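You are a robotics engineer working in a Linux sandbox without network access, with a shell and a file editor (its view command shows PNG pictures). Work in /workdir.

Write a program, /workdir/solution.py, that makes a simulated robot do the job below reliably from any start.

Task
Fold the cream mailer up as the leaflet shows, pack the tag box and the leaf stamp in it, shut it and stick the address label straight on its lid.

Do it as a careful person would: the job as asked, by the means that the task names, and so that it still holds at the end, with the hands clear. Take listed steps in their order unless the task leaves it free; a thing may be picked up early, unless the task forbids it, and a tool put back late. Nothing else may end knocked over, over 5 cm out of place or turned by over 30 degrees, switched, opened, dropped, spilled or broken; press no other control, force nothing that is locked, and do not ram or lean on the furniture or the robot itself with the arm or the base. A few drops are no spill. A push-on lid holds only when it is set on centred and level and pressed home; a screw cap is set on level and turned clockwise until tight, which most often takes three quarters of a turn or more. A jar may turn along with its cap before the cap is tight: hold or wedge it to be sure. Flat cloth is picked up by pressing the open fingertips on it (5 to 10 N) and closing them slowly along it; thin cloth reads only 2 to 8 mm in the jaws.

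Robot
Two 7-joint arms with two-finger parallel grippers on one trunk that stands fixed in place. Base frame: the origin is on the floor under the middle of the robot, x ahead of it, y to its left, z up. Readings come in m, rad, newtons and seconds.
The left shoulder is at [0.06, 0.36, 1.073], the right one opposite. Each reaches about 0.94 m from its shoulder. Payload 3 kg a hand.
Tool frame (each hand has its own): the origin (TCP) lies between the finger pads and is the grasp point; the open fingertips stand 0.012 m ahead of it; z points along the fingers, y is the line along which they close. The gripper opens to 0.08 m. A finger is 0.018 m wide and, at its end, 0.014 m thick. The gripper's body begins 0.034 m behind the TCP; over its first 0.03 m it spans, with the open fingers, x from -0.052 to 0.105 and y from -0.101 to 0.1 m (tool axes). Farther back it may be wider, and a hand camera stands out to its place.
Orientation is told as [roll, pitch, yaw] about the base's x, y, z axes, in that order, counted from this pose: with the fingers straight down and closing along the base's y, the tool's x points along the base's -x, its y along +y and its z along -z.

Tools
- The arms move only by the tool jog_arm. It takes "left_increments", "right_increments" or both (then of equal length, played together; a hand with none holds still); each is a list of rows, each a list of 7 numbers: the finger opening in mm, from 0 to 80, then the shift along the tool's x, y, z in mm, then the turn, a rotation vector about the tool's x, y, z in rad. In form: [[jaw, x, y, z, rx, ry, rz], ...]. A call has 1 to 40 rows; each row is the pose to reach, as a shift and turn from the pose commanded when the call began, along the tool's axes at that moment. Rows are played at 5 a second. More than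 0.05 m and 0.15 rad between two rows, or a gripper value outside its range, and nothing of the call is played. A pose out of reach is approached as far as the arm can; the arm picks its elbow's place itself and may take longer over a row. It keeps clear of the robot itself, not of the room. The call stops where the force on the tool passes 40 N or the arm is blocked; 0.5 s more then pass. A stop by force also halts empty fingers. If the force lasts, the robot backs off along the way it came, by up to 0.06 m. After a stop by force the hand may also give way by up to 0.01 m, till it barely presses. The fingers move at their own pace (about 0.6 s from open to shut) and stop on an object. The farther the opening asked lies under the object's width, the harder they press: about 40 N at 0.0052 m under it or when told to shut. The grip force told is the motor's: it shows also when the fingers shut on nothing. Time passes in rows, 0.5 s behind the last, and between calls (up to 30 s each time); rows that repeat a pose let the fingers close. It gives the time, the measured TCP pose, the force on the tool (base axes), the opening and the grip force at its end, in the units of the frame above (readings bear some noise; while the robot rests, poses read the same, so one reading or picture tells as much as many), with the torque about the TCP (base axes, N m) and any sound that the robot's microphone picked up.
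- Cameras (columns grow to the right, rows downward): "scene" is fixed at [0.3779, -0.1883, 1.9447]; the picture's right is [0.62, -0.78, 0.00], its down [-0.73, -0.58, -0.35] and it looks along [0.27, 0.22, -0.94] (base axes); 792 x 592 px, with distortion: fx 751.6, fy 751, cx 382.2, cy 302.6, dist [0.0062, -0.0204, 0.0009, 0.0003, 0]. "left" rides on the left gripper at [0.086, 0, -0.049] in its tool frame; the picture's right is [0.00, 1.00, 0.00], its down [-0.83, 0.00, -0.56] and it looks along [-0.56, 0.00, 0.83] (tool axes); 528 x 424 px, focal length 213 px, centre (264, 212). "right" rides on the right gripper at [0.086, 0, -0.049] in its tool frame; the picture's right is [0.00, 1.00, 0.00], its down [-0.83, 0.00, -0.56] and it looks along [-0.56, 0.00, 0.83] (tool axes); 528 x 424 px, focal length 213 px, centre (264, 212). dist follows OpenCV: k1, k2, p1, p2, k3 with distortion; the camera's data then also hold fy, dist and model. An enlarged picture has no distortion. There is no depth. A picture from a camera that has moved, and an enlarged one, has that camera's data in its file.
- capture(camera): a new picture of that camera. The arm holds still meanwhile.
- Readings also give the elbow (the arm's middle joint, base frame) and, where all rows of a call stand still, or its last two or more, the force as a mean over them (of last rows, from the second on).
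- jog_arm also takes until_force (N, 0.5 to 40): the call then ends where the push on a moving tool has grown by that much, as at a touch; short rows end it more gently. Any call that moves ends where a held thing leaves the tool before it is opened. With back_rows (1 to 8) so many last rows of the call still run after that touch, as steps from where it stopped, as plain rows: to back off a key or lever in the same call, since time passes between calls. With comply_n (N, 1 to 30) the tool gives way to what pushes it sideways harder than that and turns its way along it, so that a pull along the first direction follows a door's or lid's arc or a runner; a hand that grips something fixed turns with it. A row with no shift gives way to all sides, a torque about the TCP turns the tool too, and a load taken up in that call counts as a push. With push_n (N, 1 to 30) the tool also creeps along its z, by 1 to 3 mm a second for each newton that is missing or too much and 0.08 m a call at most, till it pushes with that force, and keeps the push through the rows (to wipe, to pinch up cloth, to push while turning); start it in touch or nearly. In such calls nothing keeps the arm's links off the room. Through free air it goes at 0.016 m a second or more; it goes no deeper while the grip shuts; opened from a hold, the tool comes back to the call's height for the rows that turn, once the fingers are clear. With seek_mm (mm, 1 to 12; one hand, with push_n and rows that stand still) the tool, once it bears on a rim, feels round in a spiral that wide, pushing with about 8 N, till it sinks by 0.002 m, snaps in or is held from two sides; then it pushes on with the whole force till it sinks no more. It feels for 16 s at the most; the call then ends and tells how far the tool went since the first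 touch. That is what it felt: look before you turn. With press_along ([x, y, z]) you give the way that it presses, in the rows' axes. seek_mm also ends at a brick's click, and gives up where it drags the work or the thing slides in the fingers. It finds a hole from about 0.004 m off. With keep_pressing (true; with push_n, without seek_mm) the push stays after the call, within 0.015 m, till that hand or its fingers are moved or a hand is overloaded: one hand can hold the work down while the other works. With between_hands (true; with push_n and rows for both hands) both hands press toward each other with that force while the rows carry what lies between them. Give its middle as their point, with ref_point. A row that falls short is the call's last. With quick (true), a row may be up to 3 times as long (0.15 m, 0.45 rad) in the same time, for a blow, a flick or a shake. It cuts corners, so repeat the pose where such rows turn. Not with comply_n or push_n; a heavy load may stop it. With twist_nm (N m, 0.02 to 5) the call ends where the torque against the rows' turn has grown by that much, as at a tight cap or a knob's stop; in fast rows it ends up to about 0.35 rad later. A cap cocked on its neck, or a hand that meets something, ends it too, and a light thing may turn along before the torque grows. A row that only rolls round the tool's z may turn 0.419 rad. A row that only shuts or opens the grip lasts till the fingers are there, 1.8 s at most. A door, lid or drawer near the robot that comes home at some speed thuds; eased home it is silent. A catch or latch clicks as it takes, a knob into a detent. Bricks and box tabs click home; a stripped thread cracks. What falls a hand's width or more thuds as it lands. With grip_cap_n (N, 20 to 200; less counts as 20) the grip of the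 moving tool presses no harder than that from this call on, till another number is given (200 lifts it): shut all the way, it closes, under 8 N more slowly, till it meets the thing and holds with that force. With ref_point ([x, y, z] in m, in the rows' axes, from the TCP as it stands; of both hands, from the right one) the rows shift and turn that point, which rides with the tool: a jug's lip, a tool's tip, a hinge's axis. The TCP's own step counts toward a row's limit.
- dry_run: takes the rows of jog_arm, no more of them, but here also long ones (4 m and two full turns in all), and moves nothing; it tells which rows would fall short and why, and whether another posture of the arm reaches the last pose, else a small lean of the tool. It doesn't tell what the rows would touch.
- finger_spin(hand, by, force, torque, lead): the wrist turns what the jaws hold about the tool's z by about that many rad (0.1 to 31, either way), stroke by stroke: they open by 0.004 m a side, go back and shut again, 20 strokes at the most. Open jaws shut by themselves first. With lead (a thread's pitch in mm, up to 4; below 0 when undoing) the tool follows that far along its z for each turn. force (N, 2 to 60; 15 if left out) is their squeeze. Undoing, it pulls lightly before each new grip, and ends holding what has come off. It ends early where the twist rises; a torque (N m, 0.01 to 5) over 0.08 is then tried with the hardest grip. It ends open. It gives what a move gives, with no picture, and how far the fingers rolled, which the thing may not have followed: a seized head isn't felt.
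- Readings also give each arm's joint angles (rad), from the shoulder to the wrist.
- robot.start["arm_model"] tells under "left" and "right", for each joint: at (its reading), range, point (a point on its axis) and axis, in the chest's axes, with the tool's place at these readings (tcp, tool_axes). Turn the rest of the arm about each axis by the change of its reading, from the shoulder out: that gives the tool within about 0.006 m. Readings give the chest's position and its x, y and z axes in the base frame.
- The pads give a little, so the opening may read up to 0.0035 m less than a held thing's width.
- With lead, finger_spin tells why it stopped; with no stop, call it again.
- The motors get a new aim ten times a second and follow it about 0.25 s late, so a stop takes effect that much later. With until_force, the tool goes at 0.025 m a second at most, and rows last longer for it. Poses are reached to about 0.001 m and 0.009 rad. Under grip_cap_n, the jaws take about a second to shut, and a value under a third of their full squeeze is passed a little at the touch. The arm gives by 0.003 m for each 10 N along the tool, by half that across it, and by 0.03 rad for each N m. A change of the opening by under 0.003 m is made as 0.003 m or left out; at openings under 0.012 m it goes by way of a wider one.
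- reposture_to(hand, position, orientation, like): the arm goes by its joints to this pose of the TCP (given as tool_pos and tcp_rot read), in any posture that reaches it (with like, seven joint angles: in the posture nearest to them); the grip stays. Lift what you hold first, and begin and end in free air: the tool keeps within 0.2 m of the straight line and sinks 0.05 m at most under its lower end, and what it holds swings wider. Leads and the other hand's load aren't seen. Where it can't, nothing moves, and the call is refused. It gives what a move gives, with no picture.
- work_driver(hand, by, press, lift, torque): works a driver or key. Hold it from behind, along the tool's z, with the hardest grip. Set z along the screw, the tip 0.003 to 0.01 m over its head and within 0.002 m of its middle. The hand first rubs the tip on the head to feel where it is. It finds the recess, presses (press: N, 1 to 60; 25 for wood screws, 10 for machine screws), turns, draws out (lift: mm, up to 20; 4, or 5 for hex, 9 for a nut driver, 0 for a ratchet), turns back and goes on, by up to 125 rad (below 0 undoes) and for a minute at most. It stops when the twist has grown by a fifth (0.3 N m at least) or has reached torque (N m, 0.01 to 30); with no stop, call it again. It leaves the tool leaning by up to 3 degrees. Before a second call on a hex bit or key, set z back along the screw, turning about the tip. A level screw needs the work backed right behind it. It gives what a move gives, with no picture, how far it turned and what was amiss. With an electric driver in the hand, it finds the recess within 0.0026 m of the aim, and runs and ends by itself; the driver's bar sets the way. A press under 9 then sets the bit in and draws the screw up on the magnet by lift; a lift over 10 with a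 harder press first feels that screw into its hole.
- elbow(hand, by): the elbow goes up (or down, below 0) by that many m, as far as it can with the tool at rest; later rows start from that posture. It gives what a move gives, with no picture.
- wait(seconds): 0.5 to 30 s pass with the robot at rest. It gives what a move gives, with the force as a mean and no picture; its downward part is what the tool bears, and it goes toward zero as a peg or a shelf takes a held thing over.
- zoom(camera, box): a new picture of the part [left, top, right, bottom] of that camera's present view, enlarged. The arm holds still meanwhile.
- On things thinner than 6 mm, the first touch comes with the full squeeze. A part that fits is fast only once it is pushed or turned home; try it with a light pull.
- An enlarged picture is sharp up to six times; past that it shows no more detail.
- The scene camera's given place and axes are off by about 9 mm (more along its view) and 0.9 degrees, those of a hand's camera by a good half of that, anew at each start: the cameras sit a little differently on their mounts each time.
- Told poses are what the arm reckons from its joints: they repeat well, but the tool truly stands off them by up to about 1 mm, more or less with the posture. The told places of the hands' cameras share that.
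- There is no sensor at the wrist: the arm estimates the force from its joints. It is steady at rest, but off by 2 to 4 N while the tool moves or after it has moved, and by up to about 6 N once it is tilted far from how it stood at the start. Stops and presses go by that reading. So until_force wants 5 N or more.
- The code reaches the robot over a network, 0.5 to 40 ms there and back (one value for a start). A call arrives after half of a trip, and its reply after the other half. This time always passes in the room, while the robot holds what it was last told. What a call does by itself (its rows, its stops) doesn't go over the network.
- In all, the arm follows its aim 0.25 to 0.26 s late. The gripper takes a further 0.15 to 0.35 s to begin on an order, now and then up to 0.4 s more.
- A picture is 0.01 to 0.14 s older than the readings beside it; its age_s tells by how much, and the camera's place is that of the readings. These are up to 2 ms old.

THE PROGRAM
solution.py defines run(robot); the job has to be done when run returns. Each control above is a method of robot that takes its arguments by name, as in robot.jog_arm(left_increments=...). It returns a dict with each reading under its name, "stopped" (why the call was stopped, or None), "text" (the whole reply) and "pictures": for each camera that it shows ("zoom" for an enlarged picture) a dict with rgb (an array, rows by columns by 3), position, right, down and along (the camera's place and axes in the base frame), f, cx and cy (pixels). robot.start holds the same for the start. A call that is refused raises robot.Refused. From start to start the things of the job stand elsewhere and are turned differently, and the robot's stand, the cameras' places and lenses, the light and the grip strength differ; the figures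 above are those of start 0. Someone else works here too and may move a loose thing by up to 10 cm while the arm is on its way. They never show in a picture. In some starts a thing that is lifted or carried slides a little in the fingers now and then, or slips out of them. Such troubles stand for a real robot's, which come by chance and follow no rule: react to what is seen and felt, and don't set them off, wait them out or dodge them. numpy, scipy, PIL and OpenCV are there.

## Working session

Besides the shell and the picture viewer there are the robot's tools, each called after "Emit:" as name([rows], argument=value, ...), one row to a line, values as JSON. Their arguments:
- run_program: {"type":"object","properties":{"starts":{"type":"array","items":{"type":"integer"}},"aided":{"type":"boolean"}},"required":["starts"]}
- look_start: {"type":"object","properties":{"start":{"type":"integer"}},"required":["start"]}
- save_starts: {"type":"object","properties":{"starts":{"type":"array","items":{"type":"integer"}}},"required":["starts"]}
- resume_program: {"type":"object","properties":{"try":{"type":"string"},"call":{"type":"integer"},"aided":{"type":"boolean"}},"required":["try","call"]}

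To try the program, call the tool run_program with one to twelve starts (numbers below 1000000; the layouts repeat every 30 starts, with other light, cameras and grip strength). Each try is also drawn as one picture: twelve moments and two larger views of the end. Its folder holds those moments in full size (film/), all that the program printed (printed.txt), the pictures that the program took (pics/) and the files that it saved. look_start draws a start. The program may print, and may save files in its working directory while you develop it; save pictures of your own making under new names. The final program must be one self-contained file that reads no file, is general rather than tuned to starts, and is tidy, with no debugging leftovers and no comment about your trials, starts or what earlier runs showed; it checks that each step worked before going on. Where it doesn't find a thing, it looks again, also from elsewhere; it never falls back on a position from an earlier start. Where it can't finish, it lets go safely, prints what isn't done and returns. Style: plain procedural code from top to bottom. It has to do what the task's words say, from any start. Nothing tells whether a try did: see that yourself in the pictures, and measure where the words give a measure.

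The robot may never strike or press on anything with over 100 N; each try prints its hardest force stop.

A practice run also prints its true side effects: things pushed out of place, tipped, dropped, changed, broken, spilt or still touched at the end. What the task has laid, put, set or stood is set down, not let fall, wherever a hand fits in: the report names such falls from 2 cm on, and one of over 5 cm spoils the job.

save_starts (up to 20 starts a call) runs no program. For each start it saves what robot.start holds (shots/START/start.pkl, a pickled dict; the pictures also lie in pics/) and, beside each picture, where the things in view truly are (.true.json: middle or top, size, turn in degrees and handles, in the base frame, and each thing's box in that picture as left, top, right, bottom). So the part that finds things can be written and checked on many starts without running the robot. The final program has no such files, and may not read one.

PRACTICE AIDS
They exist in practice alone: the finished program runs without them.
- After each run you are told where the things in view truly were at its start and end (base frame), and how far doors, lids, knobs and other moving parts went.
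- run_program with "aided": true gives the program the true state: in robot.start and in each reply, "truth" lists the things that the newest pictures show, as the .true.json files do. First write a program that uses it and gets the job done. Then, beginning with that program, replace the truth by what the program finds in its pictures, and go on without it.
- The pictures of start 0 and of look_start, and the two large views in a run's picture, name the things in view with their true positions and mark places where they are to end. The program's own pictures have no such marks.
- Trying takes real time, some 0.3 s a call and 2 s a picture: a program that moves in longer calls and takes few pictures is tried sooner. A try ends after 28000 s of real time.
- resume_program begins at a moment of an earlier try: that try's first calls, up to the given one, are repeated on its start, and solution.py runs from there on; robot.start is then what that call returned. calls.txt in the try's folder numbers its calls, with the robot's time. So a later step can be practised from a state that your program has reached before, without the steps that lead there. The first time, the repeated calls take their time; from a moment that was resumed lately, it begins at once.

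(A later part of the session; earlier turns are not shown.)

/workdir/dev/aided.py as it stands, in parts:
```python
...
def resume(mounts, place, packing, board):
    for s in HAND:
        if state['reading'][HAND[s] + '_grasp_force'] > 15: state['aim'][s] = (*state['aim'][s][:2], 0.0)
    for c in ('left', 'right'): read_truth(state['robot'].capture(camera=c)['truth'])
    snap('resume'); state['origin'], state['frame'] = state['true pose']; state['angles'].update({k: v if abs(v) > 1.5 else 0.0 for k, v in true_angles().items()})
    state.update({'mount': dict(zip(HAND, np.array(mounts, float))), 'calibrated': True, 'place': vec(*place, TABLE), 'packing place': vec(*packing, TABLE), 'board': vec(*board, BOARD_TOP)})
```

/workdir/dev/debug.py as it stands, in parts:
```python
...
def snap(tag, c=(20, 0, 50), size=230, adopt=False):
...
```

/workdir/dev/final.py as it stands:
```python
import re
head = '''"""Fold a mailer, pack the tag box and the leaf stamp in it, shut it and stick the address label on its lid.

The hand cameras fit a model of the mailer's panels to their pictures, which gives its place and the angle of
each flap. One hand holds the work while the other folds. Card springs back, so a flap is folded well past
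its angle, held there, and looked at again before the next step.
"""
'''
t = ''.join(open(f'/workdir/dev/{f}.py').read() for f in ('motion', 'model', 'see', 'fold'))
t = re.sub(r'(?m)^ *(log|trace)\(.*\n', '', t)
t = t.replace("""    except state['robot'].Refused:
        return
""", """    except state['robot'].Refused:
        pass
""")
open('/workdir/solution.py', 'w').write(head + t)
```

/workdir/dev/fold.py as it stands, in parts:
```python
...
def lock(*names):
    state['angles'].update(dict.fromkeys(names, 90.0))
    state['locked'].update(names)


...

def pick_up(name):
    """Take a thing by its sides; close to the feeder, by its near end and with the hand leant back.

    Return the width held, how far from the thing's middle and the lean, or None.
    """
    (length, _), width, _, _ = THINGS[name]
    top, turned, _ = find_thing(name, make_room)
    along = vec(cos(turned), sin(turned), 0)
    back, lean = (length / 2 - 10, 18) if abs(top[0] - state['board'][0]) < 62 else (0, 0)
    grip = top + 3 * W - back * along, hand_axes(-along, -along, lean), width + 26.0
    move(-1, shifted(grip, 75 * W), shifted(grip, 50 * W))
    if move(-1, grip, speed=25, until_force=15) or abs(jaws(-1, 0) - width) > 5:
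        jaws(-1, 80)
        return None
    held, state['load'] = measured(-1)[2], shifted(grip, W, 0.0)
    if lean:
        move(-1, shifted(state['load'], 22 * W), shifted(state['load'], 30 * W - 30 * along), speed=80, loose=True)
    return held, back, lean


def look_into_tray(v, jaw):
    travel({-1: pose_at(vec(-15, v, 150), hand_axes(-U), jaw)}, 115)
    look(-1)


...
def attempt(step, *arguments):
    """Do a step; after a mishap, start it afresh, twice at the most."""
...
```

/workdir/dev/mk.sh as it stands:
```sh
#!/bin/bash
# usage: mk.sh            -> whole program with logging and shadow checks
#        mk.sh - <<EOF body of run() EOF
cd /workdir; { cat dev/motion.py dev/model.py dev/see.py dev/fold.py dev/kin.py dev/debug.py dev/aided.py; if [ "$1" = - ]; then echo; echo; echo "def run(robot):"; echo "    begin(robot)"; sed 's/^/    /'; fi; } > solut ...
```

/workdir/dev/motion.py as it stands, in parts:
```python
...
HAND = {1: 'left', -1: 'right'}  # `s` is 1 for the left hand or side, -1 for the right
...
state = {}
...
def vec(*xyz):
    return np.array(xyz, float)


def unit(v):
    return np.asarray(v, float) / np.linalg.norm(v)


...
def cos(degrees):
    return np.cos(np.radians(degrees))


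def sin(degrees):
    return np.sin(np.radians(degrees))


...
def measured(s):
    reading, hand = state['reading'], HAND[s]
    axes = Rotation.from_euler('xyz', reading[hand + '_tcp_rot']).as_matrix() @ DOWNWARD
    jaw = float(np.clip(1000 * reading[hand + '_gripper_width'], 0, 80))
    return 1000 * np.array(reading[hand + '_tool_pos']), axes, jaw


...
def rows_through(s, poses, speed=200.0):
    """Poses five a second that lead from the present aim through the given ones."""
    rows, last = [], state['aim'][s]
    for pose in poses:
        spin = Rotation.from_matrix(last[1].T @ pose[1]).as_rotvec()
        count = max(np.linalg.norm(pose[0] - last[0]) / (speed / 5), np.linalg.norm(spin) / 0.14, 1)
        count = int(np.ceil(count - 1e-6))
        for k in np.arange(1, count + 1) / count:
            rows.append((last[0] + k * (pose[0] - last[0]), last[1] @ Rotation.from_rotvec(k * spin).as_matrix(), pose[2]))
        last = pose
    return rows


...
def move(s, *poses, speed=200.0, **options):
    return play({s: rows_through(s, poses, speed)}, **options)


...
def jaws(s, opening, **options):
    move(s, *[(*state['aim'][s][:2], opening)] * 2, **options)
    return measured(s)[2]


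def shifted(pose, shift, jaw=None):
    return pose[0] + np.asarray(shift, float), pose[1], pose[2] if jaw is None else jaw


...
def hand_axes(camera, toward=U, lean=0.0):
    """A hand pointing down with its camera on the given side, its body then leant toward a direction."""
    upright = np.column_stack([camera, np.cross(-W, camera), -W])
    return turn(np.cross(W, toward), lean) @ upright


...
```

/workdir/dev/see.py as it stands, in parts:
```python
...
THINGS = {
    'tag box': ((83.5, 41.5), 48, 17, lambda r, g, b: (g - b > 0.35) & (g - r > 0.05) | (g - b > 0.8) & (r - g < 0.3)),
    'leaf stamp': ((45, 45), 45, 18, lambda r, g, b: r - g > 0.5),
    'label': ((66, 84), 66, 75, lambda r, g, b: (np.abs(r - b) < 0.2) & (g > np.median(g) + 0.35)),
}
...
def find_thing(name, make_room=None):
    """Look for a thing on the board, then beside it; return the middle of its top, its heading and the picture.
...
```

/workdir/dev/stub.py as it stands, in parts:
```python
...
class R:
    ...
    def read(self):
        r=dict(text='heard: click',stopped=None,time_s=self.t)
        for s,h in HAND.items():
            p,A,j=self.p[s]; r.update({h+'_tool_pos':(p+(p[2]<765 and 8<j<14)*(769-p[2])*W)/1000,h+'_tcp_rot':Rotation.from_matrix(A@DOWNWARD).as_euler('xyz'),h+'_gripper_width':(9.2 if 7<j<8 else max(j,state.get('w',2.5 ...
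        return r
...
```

```bash
cd /workdir; python3 - <<'E'
p='dev/fold.py'; t=open(p).read()
old=t[t.index('def pick_up(name):'):t.index('def look_into_tray')]
new='''def pick_up(name):
    """Take a thing by its sides; close to the feeder, by its outer end and with the hand turned and leant away from it.

    Return the width held, how far from the thing's middle and the lean, or None.
    """
    (length, _), width, _, _ = THINGS[name]
    top, turned, _ = find_thing(name, make_room)
    beyond = top[0] - state['board'][0]
    along = vec(cos(turned), sin(turned), 0) * (-1 if 12 < beyond < 85 else 1)
    back = length / 2 - 10 if abs(beyond) < 62 else 0
    lean = 18 if back and beyond + back < 55 else 0
    grip = top + 3 * W - back * along, hand_axes(-along, -along, lean), width + 26.0
    move(-1, shifted(grip, 85 * W), shifted(grip, 50 * W))
    if move(-1, grip, speed=25, until_force=15) or abs(jaws(-1, 0) - width) > 5:
        jaws(-1, 80)
        return None
    held, state['load'] = measured(-1)[2], shifted(grip, W, 0.0)
    if back:
        move(-1, shifted(state['load'], 22 * W), shifted(state['load'], 30 * W - 30 * along), speed=80, loose=True)
    return held, back, lean


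'''
t=t.replace(old,new); open(p,'w').write(t)
p='dev/motion.py'; t=open(p).read()
old='''    """Poses five a second that lead from the present aim through the given ones."""
    rows, last = [], state['aim'][s]
    for pose in poses:
        spin = Rotation.from_matrix(last[1].T @ pose[1]).as_rotvec()
'''
new='''    """Poses five a second that lead from the present aim through the given ones; a half turn goes by the hand's own side."""
    rows, last = [], state['aim'][s]
    for pose in poses:
        spin = Rotation.from_matrix(last[1].T @ pose[1]).as_rotvec()
        if np.linalg.norm(spin) > 2.4 and s * (last[1] @ Rotation.from_rotvec(spin / 2).apply(U))[1] < -0.7:
            spin -= 2 * np.pi * unit(spin)
'''
assert old in t; t=t.replace(old,new); open(p,'w').write(t)
E
grep -E "^find" runs/072_start390/log.txt | tail -2; sed -n 360,390p runs/072_start390/log.txt | cut -c1-170; grep -E " (74[0-9])\.[0-9] s" runs/072_start390/calls.txt | tr '\n' ';'; grep -c . runs/072_start390/calls.txt; grep -i board runs/072_start390/printed.txt | head -3
```

```text
find#52 True share 0.88 [576.3 144.6] 0.8 [0.3 0.6 0.8] [578.  146.3 740. ]
find#66 True share 0.87 [576.1 145. ] 0.8 [0.1 1.  0.8] [578.  146.3 740. ]
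# hold d[-0.2 -0.9] dyaw 0.7 z0 tilt 0 F=89 Lbe=90 Lfe=90 Li=91 Lo=90 Lt=88 Rbe=90 Rfe=90 Ri=91 Ro=90 Rt=90
  t686 R[ -5 -91  28] e[ 1.2  0.7 19.3] j12.6 (lF[-1  3 11])
  t687 R[ -4 -89  27] e[ 1.7  2.4 18.5] ea1.3 F[-8 -8 33] j13.0 (lF[2 4 9])
# hold d[-0.2  0.1] dyaw 0.7 z0 tilt 0 F=90 Lbe=90 Lfe=90 Li=91 Lo=90 Lt=88 Rbe=90 Rfe=90 Ri=91 Ro=90 Rt=90
  t692 R[ -6 -91 145] e[-0.2 -0.3 -1.7] j60.0 (lF[0 4 9])
  t694 R[ -50 -330  189] j70.0 (lF[ 0  3 11])
  t695 L[-61  61  51] j2.8
  t697 L[-84 -14  51] e[-0.2 -1.3 -0.5] j2.8
  t698 L[-61  61  51] e[-0.2 -1.3 -0.4] j27.8
  t699 L[-61  89 105] j27.8
  t702 L[-49 269 212] j60.0
  t702 L[-50 270 211] j60.0
== pack the tag box
  t704 R[ 142 -355  253] e[-0.1 -0.6 -2. ] j80.0
  t705 R[ 142 -355  255] j80.0
  t706 R[ 142 -355  249] j80.0
  t707 R[ 225 -412  255] F[-2  3 -3] j80.0
  t708 R[ 225 -412  150] e[0.2 0.1 1.5] j80.0
thing#37 tag box [ 802.7 -265.6  766. ] -5.4 share 1.00 [ 0.7 -0.6  9. ] 175.0
  t712 R[ 225 -412   80] j74.0
  t715 R[ 225 -412   29] j74.0
  t717 R[ 225 -412   29] j46.6
  t719 R[ -15 -412  115] j46.6
  t723 R[-15  28 162] j46.6
look#38 r share 0.89  err[ 0.1 -1.   0.5] 
  t725 R[ 0 27 47] j46.6
  t726 R[ 0 28 31] j46.6
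  t728 R[ 0 28 32] j53.6
  t729 R[  0  27 114] j53.6
  t730 R[-16  28 162] j79.6
look#39 r share 0.88  err[ 0.4 -0.6  0.3] 
465 741.4 s jog_arm;466 743.9 s jog_arm;467 745.5 s jog_arm;468 747.0 s jog_arm;469 749.5 s jog_arm;696
```

```bash
cd /workdir; dev/mk.sh - <<'E'
resume([[-2.6,3.4,-6.3,0.1,0.2,-0.5],[-4.2,-6.2,-10.4,0.2,-0.6,0.4]], (578,146.3), (578,146.3), (712.4,-208))
state['arm_log'] = True
lock('front','back',*[(p,s) for p in ('outer','top','inner','front ear','back ear') for s in HAND])
attempt(pack,'leaf stamp')
snap('end')
E
```

```text
(no output)
```

Emit:
resume_program(try="072_start390", call=468, aided=true)

```text
start 390: the program ran to its end; ended at 785 s after 28 calls; force stops 2, the hardest at 44 N; side effects: none; picture: runs/074_start390/film.png
truly, at the start (base frame, m): cream mailer middle [0.639, 0.223, 0.741], turned -91.0 degrees; tag box middle [0.802, -0.265, 0.757], turned 175.0 degrees; cream mailer inside top [0.643, 0.223, 0.743], turned -91.0 degrees; leaf stamp middle [0.811, -0.165, 0.758], turned 89.0 degrees; address label middle [0.676, -0.203, 0.824], turned 85.0 degrees; label feeder middle [0.626, -0.199, 0.786], turned 85.0 degrees; cream mailer back wall middle [0.727, 0.221, 0.741], turned to -0.0 degrees (shut 90.0, open 0.0); cream mailer front wall middle [0.551, 0.225, 0.741], turned to 0.0 degrees (shut 90.0, open 0.0); cream mailer right outer wall middle [0.636, 0.1, 0.741], turned to -0.0 degrees (shut 90.0, open 0.0); cream mailer right back ear middle [0.723, 0.105, 0.741], turned to 0.0 degrees (shut 90.0, open 0.0); cream mailer right front ear middle [0.549, 0.109, 0.741], turned to -0.0 degrees (shut 90.0, open 0.0); cream mailer left outer wall middle [0.642, 0.346, 0.741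], turned to -0.0 degrees (shut 90.0, open 0.0); cream mailer right wall top middle [0.635, 0.067, 0.741], turned to 0.0 degrees (shut 90.0, open 0.0); cream mailer left back ear middle [0.729, 0.337, 0.741], turned to 0.0 degrees (shut 90.0, open 0.0); cream mailer left front ear middle [0.554, 0.341, 0.741], turned to -0.0 degrees (shut 90.0, open 0.0); cream mailer left wall top middle [0.642, 0.379, 0.741], turned to 0.0 degrees (shut 90.0, open 0.0)
truly, at the end (base frame, m): cream mailer middle [0.576, 0.144, 0.741], turned -90.0 degrees; tag box middle [0.575, 0.171, 0.751], turned -179.0 degrees; cream mailer inside top [0.579, 0.144, 0.743], turned -90.0 degrees; leaf stamp middle [0.578, 0.115, 0.752], turned -89.0 degrees; address label middle [0.676, -0.203, 0.824], turned 85.0 degrees; cream mailer tuck flap middle [0.635, 0.145, 0.941], turned to 0.0 degrees (shut 90.0, open 0.0); cream mailer lid middle [0.635, 0.145, 0.858], turned to 0.6 degrees (shut 90.0, open 0.0); cream mailer right lid wing middle [0.636, 0.041, 0.859], turned to -0.3 degrees (shut 90.0, open 0.0); cream mailer right wall top middle [0.576, 0.054, 0.801], turned to 88.7 degrees (shut 90.0, open 0.0); cream mailer front wall middle [0.516, 0.144, 0.771], turned to 90.0 degrees (shut 90.0, open 0.0); cream mailer right inner wall middle [0.576, 0.058, 0.772], turned to 90.6 degrees (shut 90.0, open 0.0); cream mailer right outer wall middle [0.576, 0.051, 0.771], turned to 89.5 degrees (shut 90.0, open 0.0); cream mailer right front ear middle [0.543, 0.054, 0.77], turned to 89.5 degrees (shut 90.0, open 0.0); cream mailer back wall middle [0.635, 0.145, 0.771], turned to 89.4 degrees (shut 90.0, open 0.0); cream mailer left wall top middle [0.575, 0.234, 0.801], turned to 88.1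 degrees (shut 90.0, open 0.0); cream mailer left lid wing middle [0.634, 0.248, 0.859], turned to 0.1 degrees (shut 90.0, open 0.0)
truly, parts that move: cream mailer back wall turns from 90 (shut) to 0 (open) degrees: -0 at the start, -0 to 89.4 on the way, 89.4 at the end; cream mailer front wall turns from 90 (shut) to 0 (open) degrees: 0 at the start, -0.1 to 145 on the way, 90 at the end; cream mailer right outer wall turns from 90 (shut) to 0 (open) degrees: -0 at the start, -0.1 to 90.5 on the way, 89.5 at the end; cream mailer right back ear turns from 90 (shut) to 0 (open) degrees: 0 at the start, 0 to 152.9 on the way, 89.5 at the end; cream mailer right front ear turns from 90 (shut) to 0 (open) degrees: -0 at the start, -24.2 to 150.9 on the way, 89.5 at the end; cream mailer left outer wall turns from 90 (shut) to 0 (open) degrees: -0 at the start, -0.1 to 90.5 on the way, 89.5 at the end; cream mailer right wall top turns from 90 (shut) to 0 (open) degrees: 0 at the start, -2.6 to 89.6 on the way, 88.7 at the end; cream mailer left back ear turns from 90 (shut) to 0 (open) degrees: 0 at the start, 0 to 153.8 on the way, 89.5 at the end
```

```bash
cd /workdir; cat runs/074_start390/log.txt | cut -c1-230
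```

```text
# resume d[ 16. -96.] dyaw 0.0 z0 tilt 0 Lbe=90 Lfe=90 Li=91 Lo=90 Lt=88 Rbe=90
  t750 R[ 146 -352  255] j79.6 sw0/0.0,0.7,-1.7 sw-7/0.2,1.2,0.1 arms651(2.9,1.9)
  t750 R[ 146 -352  250] j79.6 sw0/0.0,0.7,-1.7 sw-7/0.2,1.2,0.1 arms651(2.9,1.9)
  t752 R[ 184 -308  255] j79.6 sw0/0.0,0.7,-1.7 sw-8/0.1,1.1,0.2 arms615(2.9,1.9)
  t753 R[ 184 -308  149] j79.6 sw0/0.0,0.7,-1.7 sw-9/0.2,0.9,0.2 arms612(3.6,1.9)
thing#1 leaf stamp [ 736.7 -164.1  767. ] -2.7 share 0.78 [ 0.7 -1.1  9. ] 88.0
  t761 R[ 174 -309   82] e[ 0.6 -0.3  1.5] j70.8 sw0/0.0,0.7,-1.7 sw18/-0.2,1.4,-2.8 arms648(3.9,2.2)
  t763 R[ 173 -308   30] j70.8 sw0/0.0,0.7,-1.7 sw19/-0.2,1.3,-2.8 arms650(3.9,1.9)
  t765 R[ 174 -309   30] j44.2 sw0/0.0,0.7,-1.7 sw19/-0.2,1.3,-2.8 arms649(3.9,1.9)
  t767 R[ 198 -310   60] e[-5.2  0.3 -0.9] j44.2 sw0/0.0,0.7,-1.7 sw-163/-0.2,1.6,-2.8 arms646(3.9,1.7) right hand out of reach, approached as far as the arm can: row 4 (row 4: the arm is stretched; short by 0.006 m and 0.0 rad)
  t772 R[ -12 -309  115] j44.2 sw0/0.0,0.7,-1.7 sw-5/0.2,0.6,0.2 arms582(3.9,3.1)
  t775 R[-15 -30 162] j44.2 sw0/0.0,0.7,-1.7 sw-6/0.1,0.9,0.7 arms305(3.9,3.5)
look#2 r share 0.86  err[-0.4 -0.3  0.8] 
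  t778 R[-11 -30  52] e[1.5 0.1 0.3] j44.2 sw0/0.0,0.7,-1.7 sw-13/-0.0,0.4,0.9 arms311(3.9,2.9)
  t779 R[-11 -29  37] j44.2 sw0/0.0,0.7,-1.7 sw-13/-0.0,0.4,0.9 arms314(3.9,2.9)
  t780 R[-11 -29  37] j51.2 sw0/0.0,0.7,-1.7 sw-13/-0.0,0.4,0.9 arms314(3.9,2.9)
  t781 R[-11 -30 115] F[ 0  3 -3] j51.2 sw0/0.0,0.7,-1.7 sw-12/-0.1,0.5,0.9 arms305(3.9,3.1)
  t783 R[-14 -30 162] j80.0 sw0/0.0,0.7,-1.7 sw-6/0.1,0.9,0.7 arms305(3.9,3.5)
look#3 r share 0.84  err[ 0.1 -0.5  0.7] 
# end d[-0.1  0.5] dyaw -0.7 z0 tilt 0 B=89 F=90 Lt=88 Rfe=90 Ri=91 Ro=90 Rt=89
```

View /workdir/runs/074_start390/film.png

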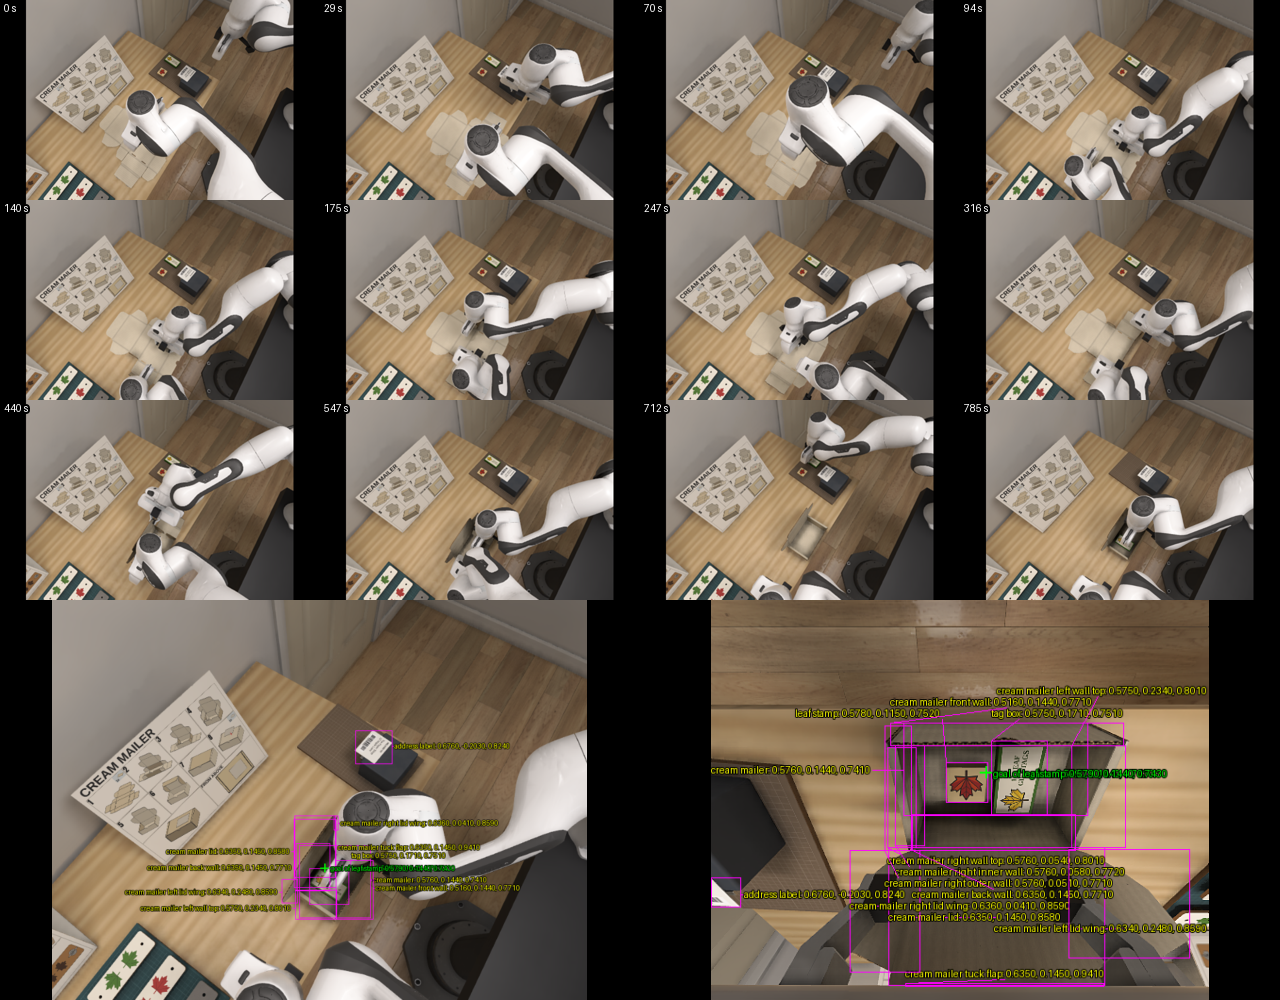

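```bash
cd /workdir; cat dev/stub.py | head -60; python3 dev/final.py; python3 -m py_compile solution.py; python3 dev/stub.py 2>&1 | tail -5; wc solution.py; grep -n -E "log\(|trace\(|open\(|truth|pickle" solution.py; awk 'length>130' solution.py | wc -l
```

```text
import sys, os
for f in ('motion','model','see','fold'): exec(open(f'/workdir/dev/{f}.py').read())
log=print; ROWS=[]
def trace(b): pass
class R:
    class Refused(Exception): pass
    def __init__(self):
        self.p={1:(vec(535,257,1010),DOWNWARD,80.),-1:(vec(370,-640,1020),DOWNWARD,80.)}; self.t=0; self.start=self.read()
    def read(self):
        r=dict(text='heard: click',stopped=None,time_s=self.t)
        for s,h in HAND.items():
            p,A,j=self.p[s]; r.update({h+'_tool_pos':(p+(p[2]<765 and 8<j<14)*(769-p[2])*W)/1000,h+'_tcp_rot':Rotation.from_matrix(A@DOWNWARD).as_euler('xyz'),h+'_gripper_width':(9.2 if 7<j<8 else max(j,state.get('w',2.5)))/1000,h+'_ft_force':[0,0,0],h+'_joint angles':[0]*7,h+'_grasp_force':0,h+'_elbow':[.1,s*.36,1.4]})
        return r
    def jog_arm(self,**k):
        n=0
        for s,h in HAND.items():
            rows=k.get(h+'_increments')
            if rows:
                a=np.array(rows); n=len(a); assert n<=40 and (a[:,0]>=0).all() and (a[:,0]<=80).all(),a[:,0]
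                assert np.linalg.norm(np.diff(np.vstack([np.zeros(3),a[:,1:4]]),axis=0),axis=1).max()<50
                p,A,j=self.p[s]; self.p[s]=p+A@a[-1,1:4],A@Rotation.from_rotvec(a[-1,4:]).as_matrix(),a[-1,0]
        self.t+=.5+.2*n; ROWS.append({h:np.round(v,3).tolist() if isinstance(v,list) else v for h,v in k.items()}); return self.read()
    def wait(self,seconds): self.t+=seconds; return self.read()
    def elbow(self,**k): return self.read()
    def reposture_to(self,**k): return self.read()
sys.path.insert(0,'/workdir/dev'); from looks import looks
PIC=looks('053_start2')[39]['picture']
def take_view(s): return as_view(s,PIC)
seen={}
def look(s,*names,low=0,high=115):
    names=names[:1]
    state['view']=take_view(s)
    for n in names:
        k=seen[n]=seen.get(n,0)+1; seq={'back ear':[0,43,92],'inner':[0,42],'front':[0,21,87],'front ear':[0,90],'back':[0],'tuck':[0,70],'wing':[0,93],'lid':[0,91,91]}[n if isinstance(n,str) else n[0]]
        state['angles'][n]=seq[min(k,len(seq))-1]
    return state['angles'][names[0]] if names else None
def find_mailer(*a):
    if 'place' in state: state['n']=state.get('n',0)+1; state.update(origin=state['place']+(state['n']<2)*vec(30,20,0),frame=np.eye(3))
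    return True
def refine_mailer(*a,**k): return 1
def fit_rectangle(view,size,centre,turned,*a): return centre,turned,1.
def colour_patch(view,name,middle,extent): state['w']={'tag box':48,'leaf stamp':45}.get(name,2.5) if extent[0]>100 else 2.5; return None if name=='leaf stamp' and 'lid' in seen else middle
def find_table_edge(v): return 400
r=R(); _a=attempt
def attempt(*a): _a(*a); print('   t',round(r.t))
run(r); regain(); print('ok')
import hashlib; print(len(ROWS), hashlib.md5(repr(ROWS).replace('-0.0,','0.0,').replace('-0.0]','0.0]').encode()).hexdigest())
== check the box
laid [  0. -21.  62.] 0.0 1.0
   t 727
ok
361 2b67011f832d2705a1e28dc4aec3dcaa
 1417  8413 62699 solution.py
392:    colour = np.log(picture['rgb'].astype(np.float32) + 12)
1
```

```bash
cd /workdir; sed "s|^for f in ('motion','model','see','fold'): exec(open(f'/workdir/dev/{f}.py').read())|for f in ('motion','model','see','fold'): exec(open(f'/workdir/dev/{f}.py').read().replace('        if np.linalg.norm(spin) > 2.4 and', '        if np.linalg.norm(spin) > 1.9: print(\"BIG\", s, round(np.linalg.norm(spin),2), round(s * (last[1] @ Rotation.from_rotvec(spin / 2).apply(U))[1],2))\\\\n        if np.linalg.norm(spin) > 2.4 and'))|" dev/stub.py > v/stub2.py; python3 v/stub2.py | grep -E "BIG|==" | grep -B1 BIG; awk 'length>125 {print NR": "length}' solution.py; cp solution.py v/solution_075.py
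```

```text
441: 126
489: 130
514: 127
516: 128
529: 131
1304: 128
1341: 127
```

Emit:
run_program(starts=[422,424,425,428,430,431,434,435,438,439,440,445])

```text
start 422: the program ran to its end; ended at 888 s after 460 calls; force stops 0; side effects: none; picture: runs/075_start422/film.png
truly, at the start (base frame, m): cream mailer middle [0.508, 0.133, 0.741], turned -90.0 degrees; tag box middle [0.445, -0.241, 0.757], turned 5.0 degrees; cream mailer inside top [0.512, 0.133, 0.743], turned -90.0 degrees; leaf stamp middle [0.454, -0.341, 0.758], turned -81.0 degrees; address label middle [0.58, -0.279, 0.824], turned -85.0 degrees; cream mailer back wall middle [0.597, 0.132, 0.741], turned to -0.0 degrees (shut 90.0, open 0.0); label feeder middle [0.63, -0.275, 0.786], turned -85.0 degrees; cream mailer left outer wall middle [0.509, 0.256, 0.741], turned to -0.0 degrees (shut 90.0, open 0.0); cream mailer left back ear middle [0.596, 0.249, 0.741], turned to 0.0 degrees (shut 90.0, open 0.0); cream mailer front wall middle [0.42, 0.133, 0.741], turned to 0.0 degrees (shut 90.0, open 0.0); brown project board middle [0.544, -0.283, 0.744], turned -85.0 degrees; cream mailer right back ear middle [0.595, 0.016, 0.741], turned to 0.0 degrees (shut 90.0, open 0.0); cream mailer right outer wall middle [0.508, 0.01, 0.741], turned to -0.0 degrees (shut 90.0, open 0.0); cream mailer lid middle [0.684, 0.132, 0.741], turned to -0.0 degrees (shut 90.0, open 0.0); cream mailer left wall top middle [0.509, 0.289, 0.741], turned to 0.0 degrees (shut 90.0, open 0.0); cream mailer left front ear middle [0.421, 0.249, 0.741], turned to -0.0 degrees (shut 90.0, open 0.0)
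truly, at the end (base frame, m): address label middle [0.522, 0.118, 0.8], turned -89.0 degrees; felt pad middle [0.527, 0.513, 0.764], turned -90.0 degrees; cream mailer right wall top middle [0.521, 0.046, 0.801], turned to 86.6 degrees (shut 90.0, open 0.0); cream mailer left wall top middle [0.52, 0.227, 0.801], turned to 86.9 degrees (shut 90.0, open 0.0); cream mailer right outer wall middle [0.521, 0.043, 0.771], turned to 89.5 degrees (shut 90.0, open 0.0); cream mailer left outer wall middle [0.52, 0.23, 0.771], turned to 89.5 degrees (shut 90.0, open 0.0); cream mailer right inner wall middle [0.521, 0.05, 0.772], turned to 92.7 degrees (shut 90.0, open 0.0); cream mailer right lid wing middle [0.522, 0.055, 0.776], turned to 91.1 degrees (shut 90.0, open 0.0); cream mailer left inner wall middle [0.52, 0.223, 0.772], turned to 92.4 degrees (shut 90.0, open 0.0); cream mailer left lid wing middle [0.52, 0.218, 0.776], turned to 91.4 degrees (shut 90.0, open 0.0); brown project board middle [0.544, -0.283, 0.744], turned -85.0 degrees; red leaf blotter middle [0.625, 0.513, 0.764], turned -90.0 degrees; label feeder middle [0.63, -0.275, 0.786], turned -85.0 degrees; wing nut middle [0.53, 0.642, 0.758], turned 0.0 degrees; cream mailer lid middle [0.521, 0.136, 0.798], turned to 91.5 degrees (shut 90.0, open 0.0); cream mailer front wall middle [0.461, 0.136, 0.771], turned to 89.4 degrees (shut 90.0, open 0.0)
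truly, parts that move: cream mailer back wall turns from 90 (shut) to 0 (open) degrees: -0 at the start, -0 to 91.3 on the way, 90.8 at the end; cream mailer left outer wall turns from 90 (shut) to 0 (open) degrees: -0 at the start, -0.1 to 90.5 on the way, 89.5 at the end; cream mailer left back ear turns from 90 (shut) to 0 (open) degrees: 0 at the start, 0 to 153.9 on the way, 89.5 at the end; cream mailer front wall turns from 90 (shut) to 0 (open) degrees: 0 at the start, 0 to 146.6 on the way, 89.4 at the end; cream mailer right back ear turns from 90 (shut) to 0 (open) degrees: 0 at the start, 0 to 152.3 on the way, 89.5 at the end; cream mailer right outer wall turns from 90 (shut) to 0 (open) degrees: -0 at the start, -0.1 to 90.6 on the way, 89.5 at the end; cream mailer lid turns from 90 (shut) to 0 (open) degrees: -0 at the start, -2.7 to 91.5 on the way, 91.5 at the end; cream mailer left wall top turns from 90 (shut) to 0 (open) degrees: 0 at the start, -2.7 to 90.4 on the way, 86.9 at the end

start 424: the program ran to its end; ended at 945 s after 491 calls; force stops 2, the hardest at 40 N; side effects: none; picture: runs/075_start424/film.png
truly, at the start (base frame, m): cream mailer middle [0.596, 0.2, 0.741], turned -109.0 degrees; tag box middle [0.614, -0.172, 0.757], turned -4.0 degrees; cream mailer inside top [0.6, 0.199, 0.743], turned -109.0 degrees; leaf stamp middle [0.606, -0.272, 0.758], turned -90.0 degrees; address label middle [0.741, -0.231, 0.824], turned -94.0 degrees; cream mailer left outer wall middle [0.636, 0.317, 0.741], turned to -0.0 degrees (shut 90.0, open 0.0); brown project board middle [0.705, -0.229, 0.744], turned -94.0 degrees; cream mailer left wall top middle [0.646, 0.348, 0.741], turned to 0.0 degrees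 (shut 90.0, open 0.0); cream mailer left front ear middle [0.551, 0.338, 0.741], turned to -0.0 degrees (shut 90.0, open 0.0); cream mailer left inner wall middle [0.657, 0.378, 0.741], turned to 0.0 degrees (shut 90.0, open 0.0); cream mailer left back ear middle [0.716, 0.282, 0.741], turned to 0.0 degrees (shut 90.0, open 0.0); cream mailer front wall middle [0.513, 0.229, 0.741], turned to 0.0 degrees (shut 90.0, open 0.0); label feeder middle [0.791, -0.235, 0.786], turned -94.0 degrees; cream mailer back wall middle [0.68, 0.172, 0.741], turned to -0.0 degrees (shut 90.0, open 0.0); cream mailer left lid wing middle [0.797, 0.241, 0.741], turned to 0.0 degrees (shut 90.0, open 0.0); cream mailer lid middle [0.762, 0.144, 0.741], turned to -0.0 degrees (shut 90.0, open 0.0)
truly, at the end (base frame, m): address label middle [0.524, 0.116, 0.8], turned -90.0 degrees; cream mailer right wall top middle [0.523, 0.045, 0.801], turned to 87.1 degrees (shut 90.0, open 0.0); cream mailer left wall top middle [0.525, 0.225, 0.801], turned to 86.9 degrees (shut 90.0, open 0.0); cream mailer right outer wall middle [0.522, 0.042, 0.771], turned to 89.5 degrees (shut 90.0, open 0.0); cream mailer left outer wall middle [0.525, 0.229, 0.771], turned to 89.5 degrees (shut 90.0, open 0.0); cream mailer right inner wall middle [0.523, 0.049, 0.772], turned to 92.2 degrees (shut 90.0, open 0.0); cream mailer right lid wing middle [0.523, 0.054, 0.776], turned to 90.8 degrees (shut 90.0, open 0.0); cream mailer left inner wall middle [0.525, 0.222, 0.772], turned to 92.4 degrees (shut 90.0, open 0.0); cream mailer left lid wing middle [0.525, 0.216, 0.776], turned to 92.8 degrees (shut 90.0, open 0.0); felt pad middle [0.627, 0.563, 0.764], turned -90.0 degrees; cream mailer lid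 middle [0.524, 0.135, 0.798], turned to 91.5 degrees (shut 90.0, open 0.0); cream mailer front wall middle [0.464, 0.136, 0.771], turned to 89.4 degrees (shut 90.0, open 0.0); cream mailer tuck flap middle [0.468, 0.136, 0.77], turned to 88.0 degrees (shut 90.0, open 0.0); brown project board middle [0.705, -0.229, 0.744], turned -94.0 degrees; cream mailer back wall middle [0.582, 0.135, 0.771], turned to 90.8 degrees (shut 90.0, open 0.0); red leaf blotter middle [0.725, 0.563, 0.764], turned -90.0 degrees
truly, parts that move: cream mailer left outer wall turns from 90 (shut) to 0 (open) degrees: -0 at the start, -0.1 to 90.5 on the way, 89.5 at the end; cream mailer left wall top turns from 90 (shut) to 0 (open) degrees: 0 at the start, -2.5 to 90.2 on the way, 86.9 at the end; cream mailer left front ear turns from 90 (shut) to 0 (open) degrees: -0 at the start, -27.4 to 151 on the way, 89.5 at the end; cream mailer left inner wall turns from 90 (shut) to 0 (open) degrees: 0 at the start, 0 to 127.8 on the way, 92.4 at the end; cream mailer left back ear turns from 90 (shut) to 0 (open) degrees: 0 at the start, 0 to 154.3 on the way, 89.5 at the end; cream mailer front wall turns from 90 (shut) to 0 (open) degrees: 0 at the start, -0.5 to 146.1 on the way, 89.4 at the end; cream mailer back wall turns from 90 (shut) to 0 (open) degrees: -0 at the start, -0 to 91.3 on the way, 90.8 at the end; cream mailer left lid wing turns from 90 (shut) to 0 (open) degrees: 0 at the start, 0 to 158.4 on the way, 92.8 at the end

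start 425: the program ran to its end; ended at 822 s after 420 calls; force stops 1, the hardest at 40 N; side effects: none; picture: runs/075_start425/film.png
truly, at the start (base frame, m): cream mailer middle [0.521, 0.138, 0.741], turned -85.0 degrees; tag box middle [0.514, -0.243, 0.757], turned -1.0 degrees; cream mailer inside top [0.525, 0.139, 0.743], turned -85.0 degrees; leaf stamp middle [0.511, -0.343, 0.758], turned -87.0 degrees; address label middle [0.643, -0.296, 0.824], turned -91.0 degrees; cream mailer back wall middle [0.609, 0.146, 0.741], turned to -0.0 degrees (shut 90.0, open 0.0); cream mailer front wall middle [0.433, 0.131, 0.741], turned to 0.0 degrees (shut 90.0, open 0.0); cream mailer left outer wall middle [0.511, 0.261, 0.741], turned to -0.0 degrees (shut 90.0, open 0.0); cream mailer left back ear middle [0.598, 0.261, 0.741], turned to 0.0 degrees (shut 90.0, open 0.0); cream mailer right outer wall middle [0.531, 0.016, 0.741], turned to -0.0 degrees (shut 90.0, open 0.0); cream mailer right back ear middle [0.617, 0.03, 0.741], turned to 0.0 degrees (shut 90.0, open 0.0); brown project board middle [0.607, -0.296, 0.744], turned -91.0 degrees; cream mailer lid middle [0.696, 0.153, 0.741], turned to -0.0 degrees (shut 90.0, open 0.0); cream mailer left wall top middle [0.508, 0.294, 0.741], turned to 0.0 degrees (shut 90.0, open 0.0); cream mailer right wall top middle [0.534, -0.017, 0.741], turned to 0.0 degrees (shut 90.0, open 0.0); cream mailer left front ear middle [0.425, 0.247, 0.741], turned to -0.0 degrees (shut 90.0, open 0.0)
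truly, at the end (base frame, m): cream mailer middle [0.514, 0.133, 0.741], turned -90.0 degrees; tag box middle [0.514, -0.243, 0.757], turned -1.0 degrees; cream mailer inside top [0.518, 0.133, 0.743], turned -90.0 degrees; leaf stamp middle [0.511, -0.343, 0.758], turned -87.0 degrees; address label middle [0.643, -0.296, 0.824], turned -91.0 degrees; cream mailer right lid wing middle [0.58, 0.029, 0.859], turned to -0.3 degrees (shut 90.0, open 0.0); cream mailer left lid wing middle [0.579, 0.237, 0.859], turned to 0.2 degrees (shut 90.0, open 0.0); cream mailer right wall top middle [0.515, 0.002, 0.79], turned to 38.9 degrees (shut 90.0, open 0.0); cream mailer right inner wall middle [0.515, 0.029, 0.802], turned to 73.0 degrees (shut 90.0, open 0.0); cream mailer left wall top middle [0.514, 0.223, 0.801], turned to 87.7 degrees (shut 90.0, open 0.0); felt pad middle [0.577, 0.513, 0.764], turned -90.0 degrees; cream mailer right outer wall middle [0.515, 0.021, 0.764], turned to 49.9 degrees (shut 90.0, open 0.0); cream mailer right front ear middle [0.482, 0.043, 0.769], turned to 88.8 degrees (shut 90.0, open 0.0); cream mailer tuck flap middle [0.584, 0.133, 0.941], turned to 0.0 degrees (shut 90.0, open 0.0); cream mailer left front ear middle [0.482, 0.223, 0.769], turned to 89.5 degrees (shut 90.0, open 0.0); cream mailer left outer wall middle [0.514, 0.227, 0.771], turned to 89.5 degrees (shut 90.0, open 0.0)
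truly, parts that move: cream mailer back wall turns from 90 (shut) to 0 (open) degrees: -0 at the start, -0 to 87.4 on the way, 87.2 at the end; cream mailer front wall turns from 90 (shut) to 0 (open) degrees: 0 at the start, 0 to 144.1 on the way, 90.7 at the end; cream mailer left outer wall turns from 90 (shut) to 0 (open) degrees: -0 at the start, -0.1 to 90.5 on the way, 89.5 at the end; cream mailer left back ear turns from 90 (shut) to 0 (open) degrees: 0 at the start, 0 to 154.2 on the way, 89.5 at the end; cream mailer right outer wall turns from 90 (shut) to 0 (open) degrees: -0 at the start, -0.1 to 90.5 on the way, 49.9 at the end; cream mailer right back ear turns from 90 (shut) to 0 (open) degrees: 0 at the start, 0 to 152.8 on the way, 88.4 at the end; cream mailer lid turns from 90 (shut) to 0 (open) degrees: -0 at the start, -1.1 to 11.5 on the way, -0.3 at the end; cream mailer left wall top turns from 90 (shut) to 0 (open) degrees: 0 at the start, -2.6 to 89.5 on the way, 87.7 at the end
Starting a step afresh: a side wall does not lock.
Starting a step afresh: the mailer is not where it was.
Stopped: the mailer is not where it was. Not done: lock the right side; pack the tag box; pack the leaf stamp; fold the tuck flap; fold the left wing; fold the right wing; shut the lid; stick the label on; check the box

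start 428: the program ran to its end; ended at 948 s after 495 calls; force stops 1, the hardest at 40 N; side effects: none; picture: runs/075_start428/film.png
truly, at the start (base frame, m): cream mailer middle [0.572, 0.272, 0.741], turned -104.0 degrees; tag box middle [0.562, -0.073, 0.757], turned -2.0 degrees; cream mailer inside top [0.576, 0.271, 0.743], turned -104.0 degrees; leaf stamp middle [0.559, -0.173, 0.758], turned -88.0 degrees; address label middle [0.691, -0.127, 0.824], turned -92.0 degrees; label feeder middle [0.741, -0.128, 0.786], turned -92.0 degrees; brown project board middle [0.655, -0.126, 0.744], turned -92.0 degrees; cream mailer back wall middle [0.658, 0.25, 0.741], turned to -0.0 degrees (shut 90.0, open 0.0); cream mailer left outer wall middle [0.602, 0.391, 0.741], turned to -0.0 degrees (shut 90.0, open 0.0); cream mailer left back ear middle [0.685, 0.363, 0.741], turned to 0.0 degrees (shut 90.0, open 0.0); cream mailer left wall top middle [0.61, 0.423, 0.741], turned to 0.0 degrees (shut 90.0, open 0.0); cream mailer front wall middle [0.487, 0.293, 0.741], turned to 0.0 degrees (shut 90.0, open 0.0); cream mailer left front ear middle [0.516, 0.405, 0.741], turned to -0.0 degrees (shut 90.0, open 0.0); cream mailer left inner wall middle [0.618, 0.454, 0.741], turned to 0.0 degrees (shut 90.0, open 0.0); cream mailer lid middle [0.743, 0.229, 0.741], turned to -0.0 degrees (shut 90.0, open 0.0); cream mailer left lid wing middle [0.769, 0.33, 0.741], turned to 0.0 degrees (shut 90.0, open 0.0)
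truly, at the end (base frame, m): address label middle [0.523, 0.198, 0.8], turned -89.0 degrees; cream mailer right wall top middle [0.523, 0.127, 0.801], turned to 85.8 degrees (shut 90.0, open 0.0); cream mailer left wall top middle [0.523, 0.308, 0.801], turned to 87.6 degrees (shut 90.0, open 0.0); cream mailer right outer wall middle [0.524, 0.124, 0.771], turned to 89.5 degrees (shut 90.0, open 0.0); cream mailer left outer wall middle [0.523, 0.311, 0.771], turned to 89.5 degrees (shut 90.0, open 0.0); cream mailer right inner wall middle [0.523, 0.131, 0.772], turned to 93.5 degrees (shut 90.0, open 0.0); cream mailer right lid wing middle [0.524, 0.136, 0.776], turned to 92.3 degrees (shut 90.0, open 0.0); cream mailer left inner wall middle [0.523, 0.304, 0.772], turned to 91.7 degrees (shut 90.0, open 0.0); cream mailer left lid wing middle [0.523, 0.299, 0.776], turned to 92.2 degrees (shut 90.0, open 0.0); brown project board middle [0.655, -0.126, 0.744], turned -92.0 degrees; felt pad middle [0.627, 0.663, 0.764], turned -90.0 degrees; cream mailer lid middle [0.524, 0.217, 0.798], turned to 91.4 degrees (shut 90.0, open 0.0); cream mailer front wall middle [0.464, 0.217, 0.771], turned to 89.4 degrees (shut 90.0, open 0.0); cream mailer tuck flap middle [0.467, 0.217, 0.77], turned to 88.1 degrees (shut 90.0, open 0.0); label feeder middle [0.741, -0.128, 0.786], turned -92.0 degrees; cream mailer back wall middle [0.582, 0.218, 0.771], turned to 90.9 degrees (shut 90.0, open 0.0)
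truly, parts that move: cream mailer back wall turns from 90 (shut) to 0 (open) degrees: -0 at the start, -0 to 91.3 on the way, 90.9 at the end; cream mailer left outer wall turns from 90 (shut) to 0 (open) degrees: -0 at the start, -0.1 to 90.5 on the way, 89.5 at the end; cream mailer left back ear turns from 90 (shut) to 0 (open) degrees: 0 at the start, 0 to 154.8 on the way, 89.5 at the end; cream mailer left wall top turns from 90 (shut) to 0 (open) degrees: 0 at the start, -2.7 to 91 on the way, 87.6 at the end; cream mailer front wall turns from 90 (shut) to 0 (open) degrees: 0 at the start, -0.1 to 145.6 on the way, 89.4 at the end; cream mailer left front ear turns from 90 (shut) to 0 (open) degrees: -0 at the start, -25.9 to 153.4 on the way, 89.5 at the end; cream mailer left inner wall turns from 90 (shut) to 0 (open) degrees: 0 at the start, 0 to 127.8 on the way, 91.7 at the end; cream mailer lid turns from 90 (shut) to 0 (open) degrees: -0 at the start, -3.1 to 91.5 on the way, 91.4 at the end

start 430: the program ran to its end; ended at 900 s after 471 calls; force stops 1, the hardest at 40 N; side effects: none; picture: runs/075_start430/film.png
truly, at the start (base frame, m): cream mailer middle [0.611, 0.178, 0.741], turned -96.0 degrees; tag box middle [0.568, -0.179, 0.757], turned 0.0 degrees; cream mailer inside top [0.615, 0.178, 0.743], turned -96.0 degrees; leaf stamp middle [0.569, -0.279, 0.758], turned -86.0 degrees; address label middle [0.7, -0.228, 0.824], turned -90.0 degrees; cream mailer front wall middle [0.524, 0.188, 0.741], turned to 0.0 degrees (shut 90.0, open 0.0); cream mailer left front ear middle [0.537, 0.303, 0.741], turned to -0.0 degrees (shut 90.0, open 0.0); brown project board middle [0.664, -0.229, 0.744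], turned -90.0 degrees; cream mailer right front ear middle [0.513, 0.072, 0.741], turned to -0.0 degrees (shut 90.0, open 0.0); label feeder middle [0.75, -0.228, 0.786], turned -90.0 degrees; cream mailer left outer wall middle [0.624, 0.301, 0.741], turned to -0.0 degrees (shut 90.0, open 0.0); cream mailer right outer wall middle [0.599, 0.056, 0.741], turned to -0.0 degrees (shut 90.0, open 0.0); cream mailer left wall top middle [0.628, 0.333, 0.741], turned to 0.0 degrees (shut 90.0, open 0.0); cream mailer right inner wall middle [0.592, -0.009, 0.741], turned to 0.0 degrees (shut 90.0, open 0.0); cream mailer back wall middle [0.7, 0.169, 0.741], turned to -0.0 degrees (shut 90.0, open 0.0); cream mailer right wall top middle [0.595, 0.023, 0.741], turned to 0.0 degrees (shut 90.0, open 0.0)
truly, at the end (base frame, m): address label middle [0.528, 0.117, 0.8], turned -88.0 degrees; cream mailer right wall top middle [0.528, 0.046, 0.801], turned to 86.9 degrees (shut 90.0, open 0.0); cream mailer left wall top middle [0.523, 0.226, 0.801], turned to 86.3 degrees (shut 90.0, open 0.0); cream mailer right outer wall middle [0.528, 0.043, 0.771], turned to 89.5 degrees (shut 90.0, open 0.0); cream mailer left outer wall middle [0.523, 0.23, 0.771], turned to 89.5 degrees (shut 90.0, open 0.0); cream mailer right inner wall middle [0.528, 0.05, 0.772], turned to 92.4 degrees (shut 90.0, open 0.0); cream mailer right lid wing middle [0.528, 0.054, 0.776], turned to 90.7 degrees (shut 90.0, open 0.0); cream mailer left inner wall middle [0.523, 0.222, 0.772], turned to 93.0 degrees (shut 90.0, open 0.0); cream mailer left lid wing middle [0.524, 0.217, 0.776], turned to 91.9 degrees (shut 90.0, open 0.0); brown project board middle [0.664, -0.229, 0.744], turned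 -90.0 degrees; felt pad middle [0.627, 0.563, 0.764], turned -90.0 degrees; cream mailer lid middle [0.526, 0.136, 0.798], turned to 91.5 degrees (shut 90.0, open 0.0); cream mailer front wall middle [0.466, 0.134, 0.771], turned to 89.4 degrees (shut 90.0, open 0.0); cream mailer tuck flap middle [0.47, 0.135, 0.77], turned to 88.0 degrees (shut 90.0, open 0.0); label feeder middle [0.75, -0.228, 0.786], turned -90.0 degrees; cream mailer back wall middle [0.584, 0.138, 0.771], turned to 90.8 degrees (shut 90.0, open 0.0)
truly, parts that move: cream mailer front wall turns from 90 (shut) to 0 (open) degrees: 0 at the start, -0.9 to 146.8 on the way, 89.4 at the end; cream mailer left front ear turns from 90 (shut) to 0 (open) degrees: -0 at the start, -27.9 to 152.2 on the way, 89.5 at the end; cream mailer right front ear turns from 90 (shut) to 0 (open) degrees: -0 at the start, -27.9 to 150.9 on the way, 89.5 at the end; cream mailer left outer wall turns from 90 (shut) to 0 (open) degrees: -0 at the start, -0 to 90.4 on the way, 89.5 at the end; cream mailer right outer wall turns from 90 (shut) to 0 (open) degrees: -0 at the start, -0.1 to 90.5 on the way, 89.5 at the end; cream mailer left wall top turns from 90 (shut) to 0 (open) degrees: 0 at the start, -2.3 to 89.6 on the way, 86.3 at the end; cream mailer right inner wall turns from 90 (shut) to 0 (open) degrees: 0 at the start, 0 to 132.1 on the way, 92.4 at the end; cream mailer back wall turns from 90 (shut) to 0 (open) degrees: -0 at the start, -0 to 91.3 on the way, 90.8 at the end

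start 431: the program ran to its end; ended at 894 s after 463 calls; force stops 2, the hardest at 40 N; side effects: none; picture: runs/075_start431/film.png
truly, at the start (base frame, m): cream mailer middle [0.541, 0.25, 0.741], turned -91.0 degrees; tag box middle [0.503, -0.142, 0.757], turned 1.0 degrees; cream mailer inside top [0.545, 0.25, 0.743], turned -91.0 degrees; leaf stamp middle [0.505, -0.242, 0.758], turned -85.0 degrees; address label middle [0.635, -0.189, 0.824], turned -89.0 degrees; cream mailer back wall middle [0.629, 0.249, 0.741], turned to -0.0 degrees (shut 90.0, open 0.0); cream mailer right outer wall middle [0.539, 0.127, 0.741], turned to -0.0 degrees (shut 90.0, open 0.0); cream mailer front wall middle [0.452, 0.251, 0.741], turned to 0.0 degrees (shut 90.0, open 0.0); cream mailer right back ear middle [0.627, 0.133, 0.741], turned to 0.0 degrees (shut 90.0, open 0.0); cream mailer left outer wall middle [0.542, 0.373, 0.741], turned to -0.0 degrees (shut 90.0, open 0.0); cream mailer left back ear middle [0.629, 0.365, 0.741], turned to 0.0 degrees (shut 90.0, open 0.0); cream mailer lid middle [0.716, 0.248, 0.741], turned to -0.0 degrees (shut 90.0, open 0.0); cream mailer right wall top middle [0.539, 0.094, 0.741], turned to 0.0 degrees (shut 90.0, open 0.0); cream mailer right front ear middle [0.452, 0.135, 0.741], turned to -0.0 degrees (shut 90.0, open 0.0); cream mailer left wall top middle [0.542, 0.406, 0.741], turned to 0.0 degrees (shut 90.0, open 0.0); cream mailer right lid wing middle [0.716, 0.144, 0.741], turned to 0.0 degrees (shut 90.0, open 0.0)
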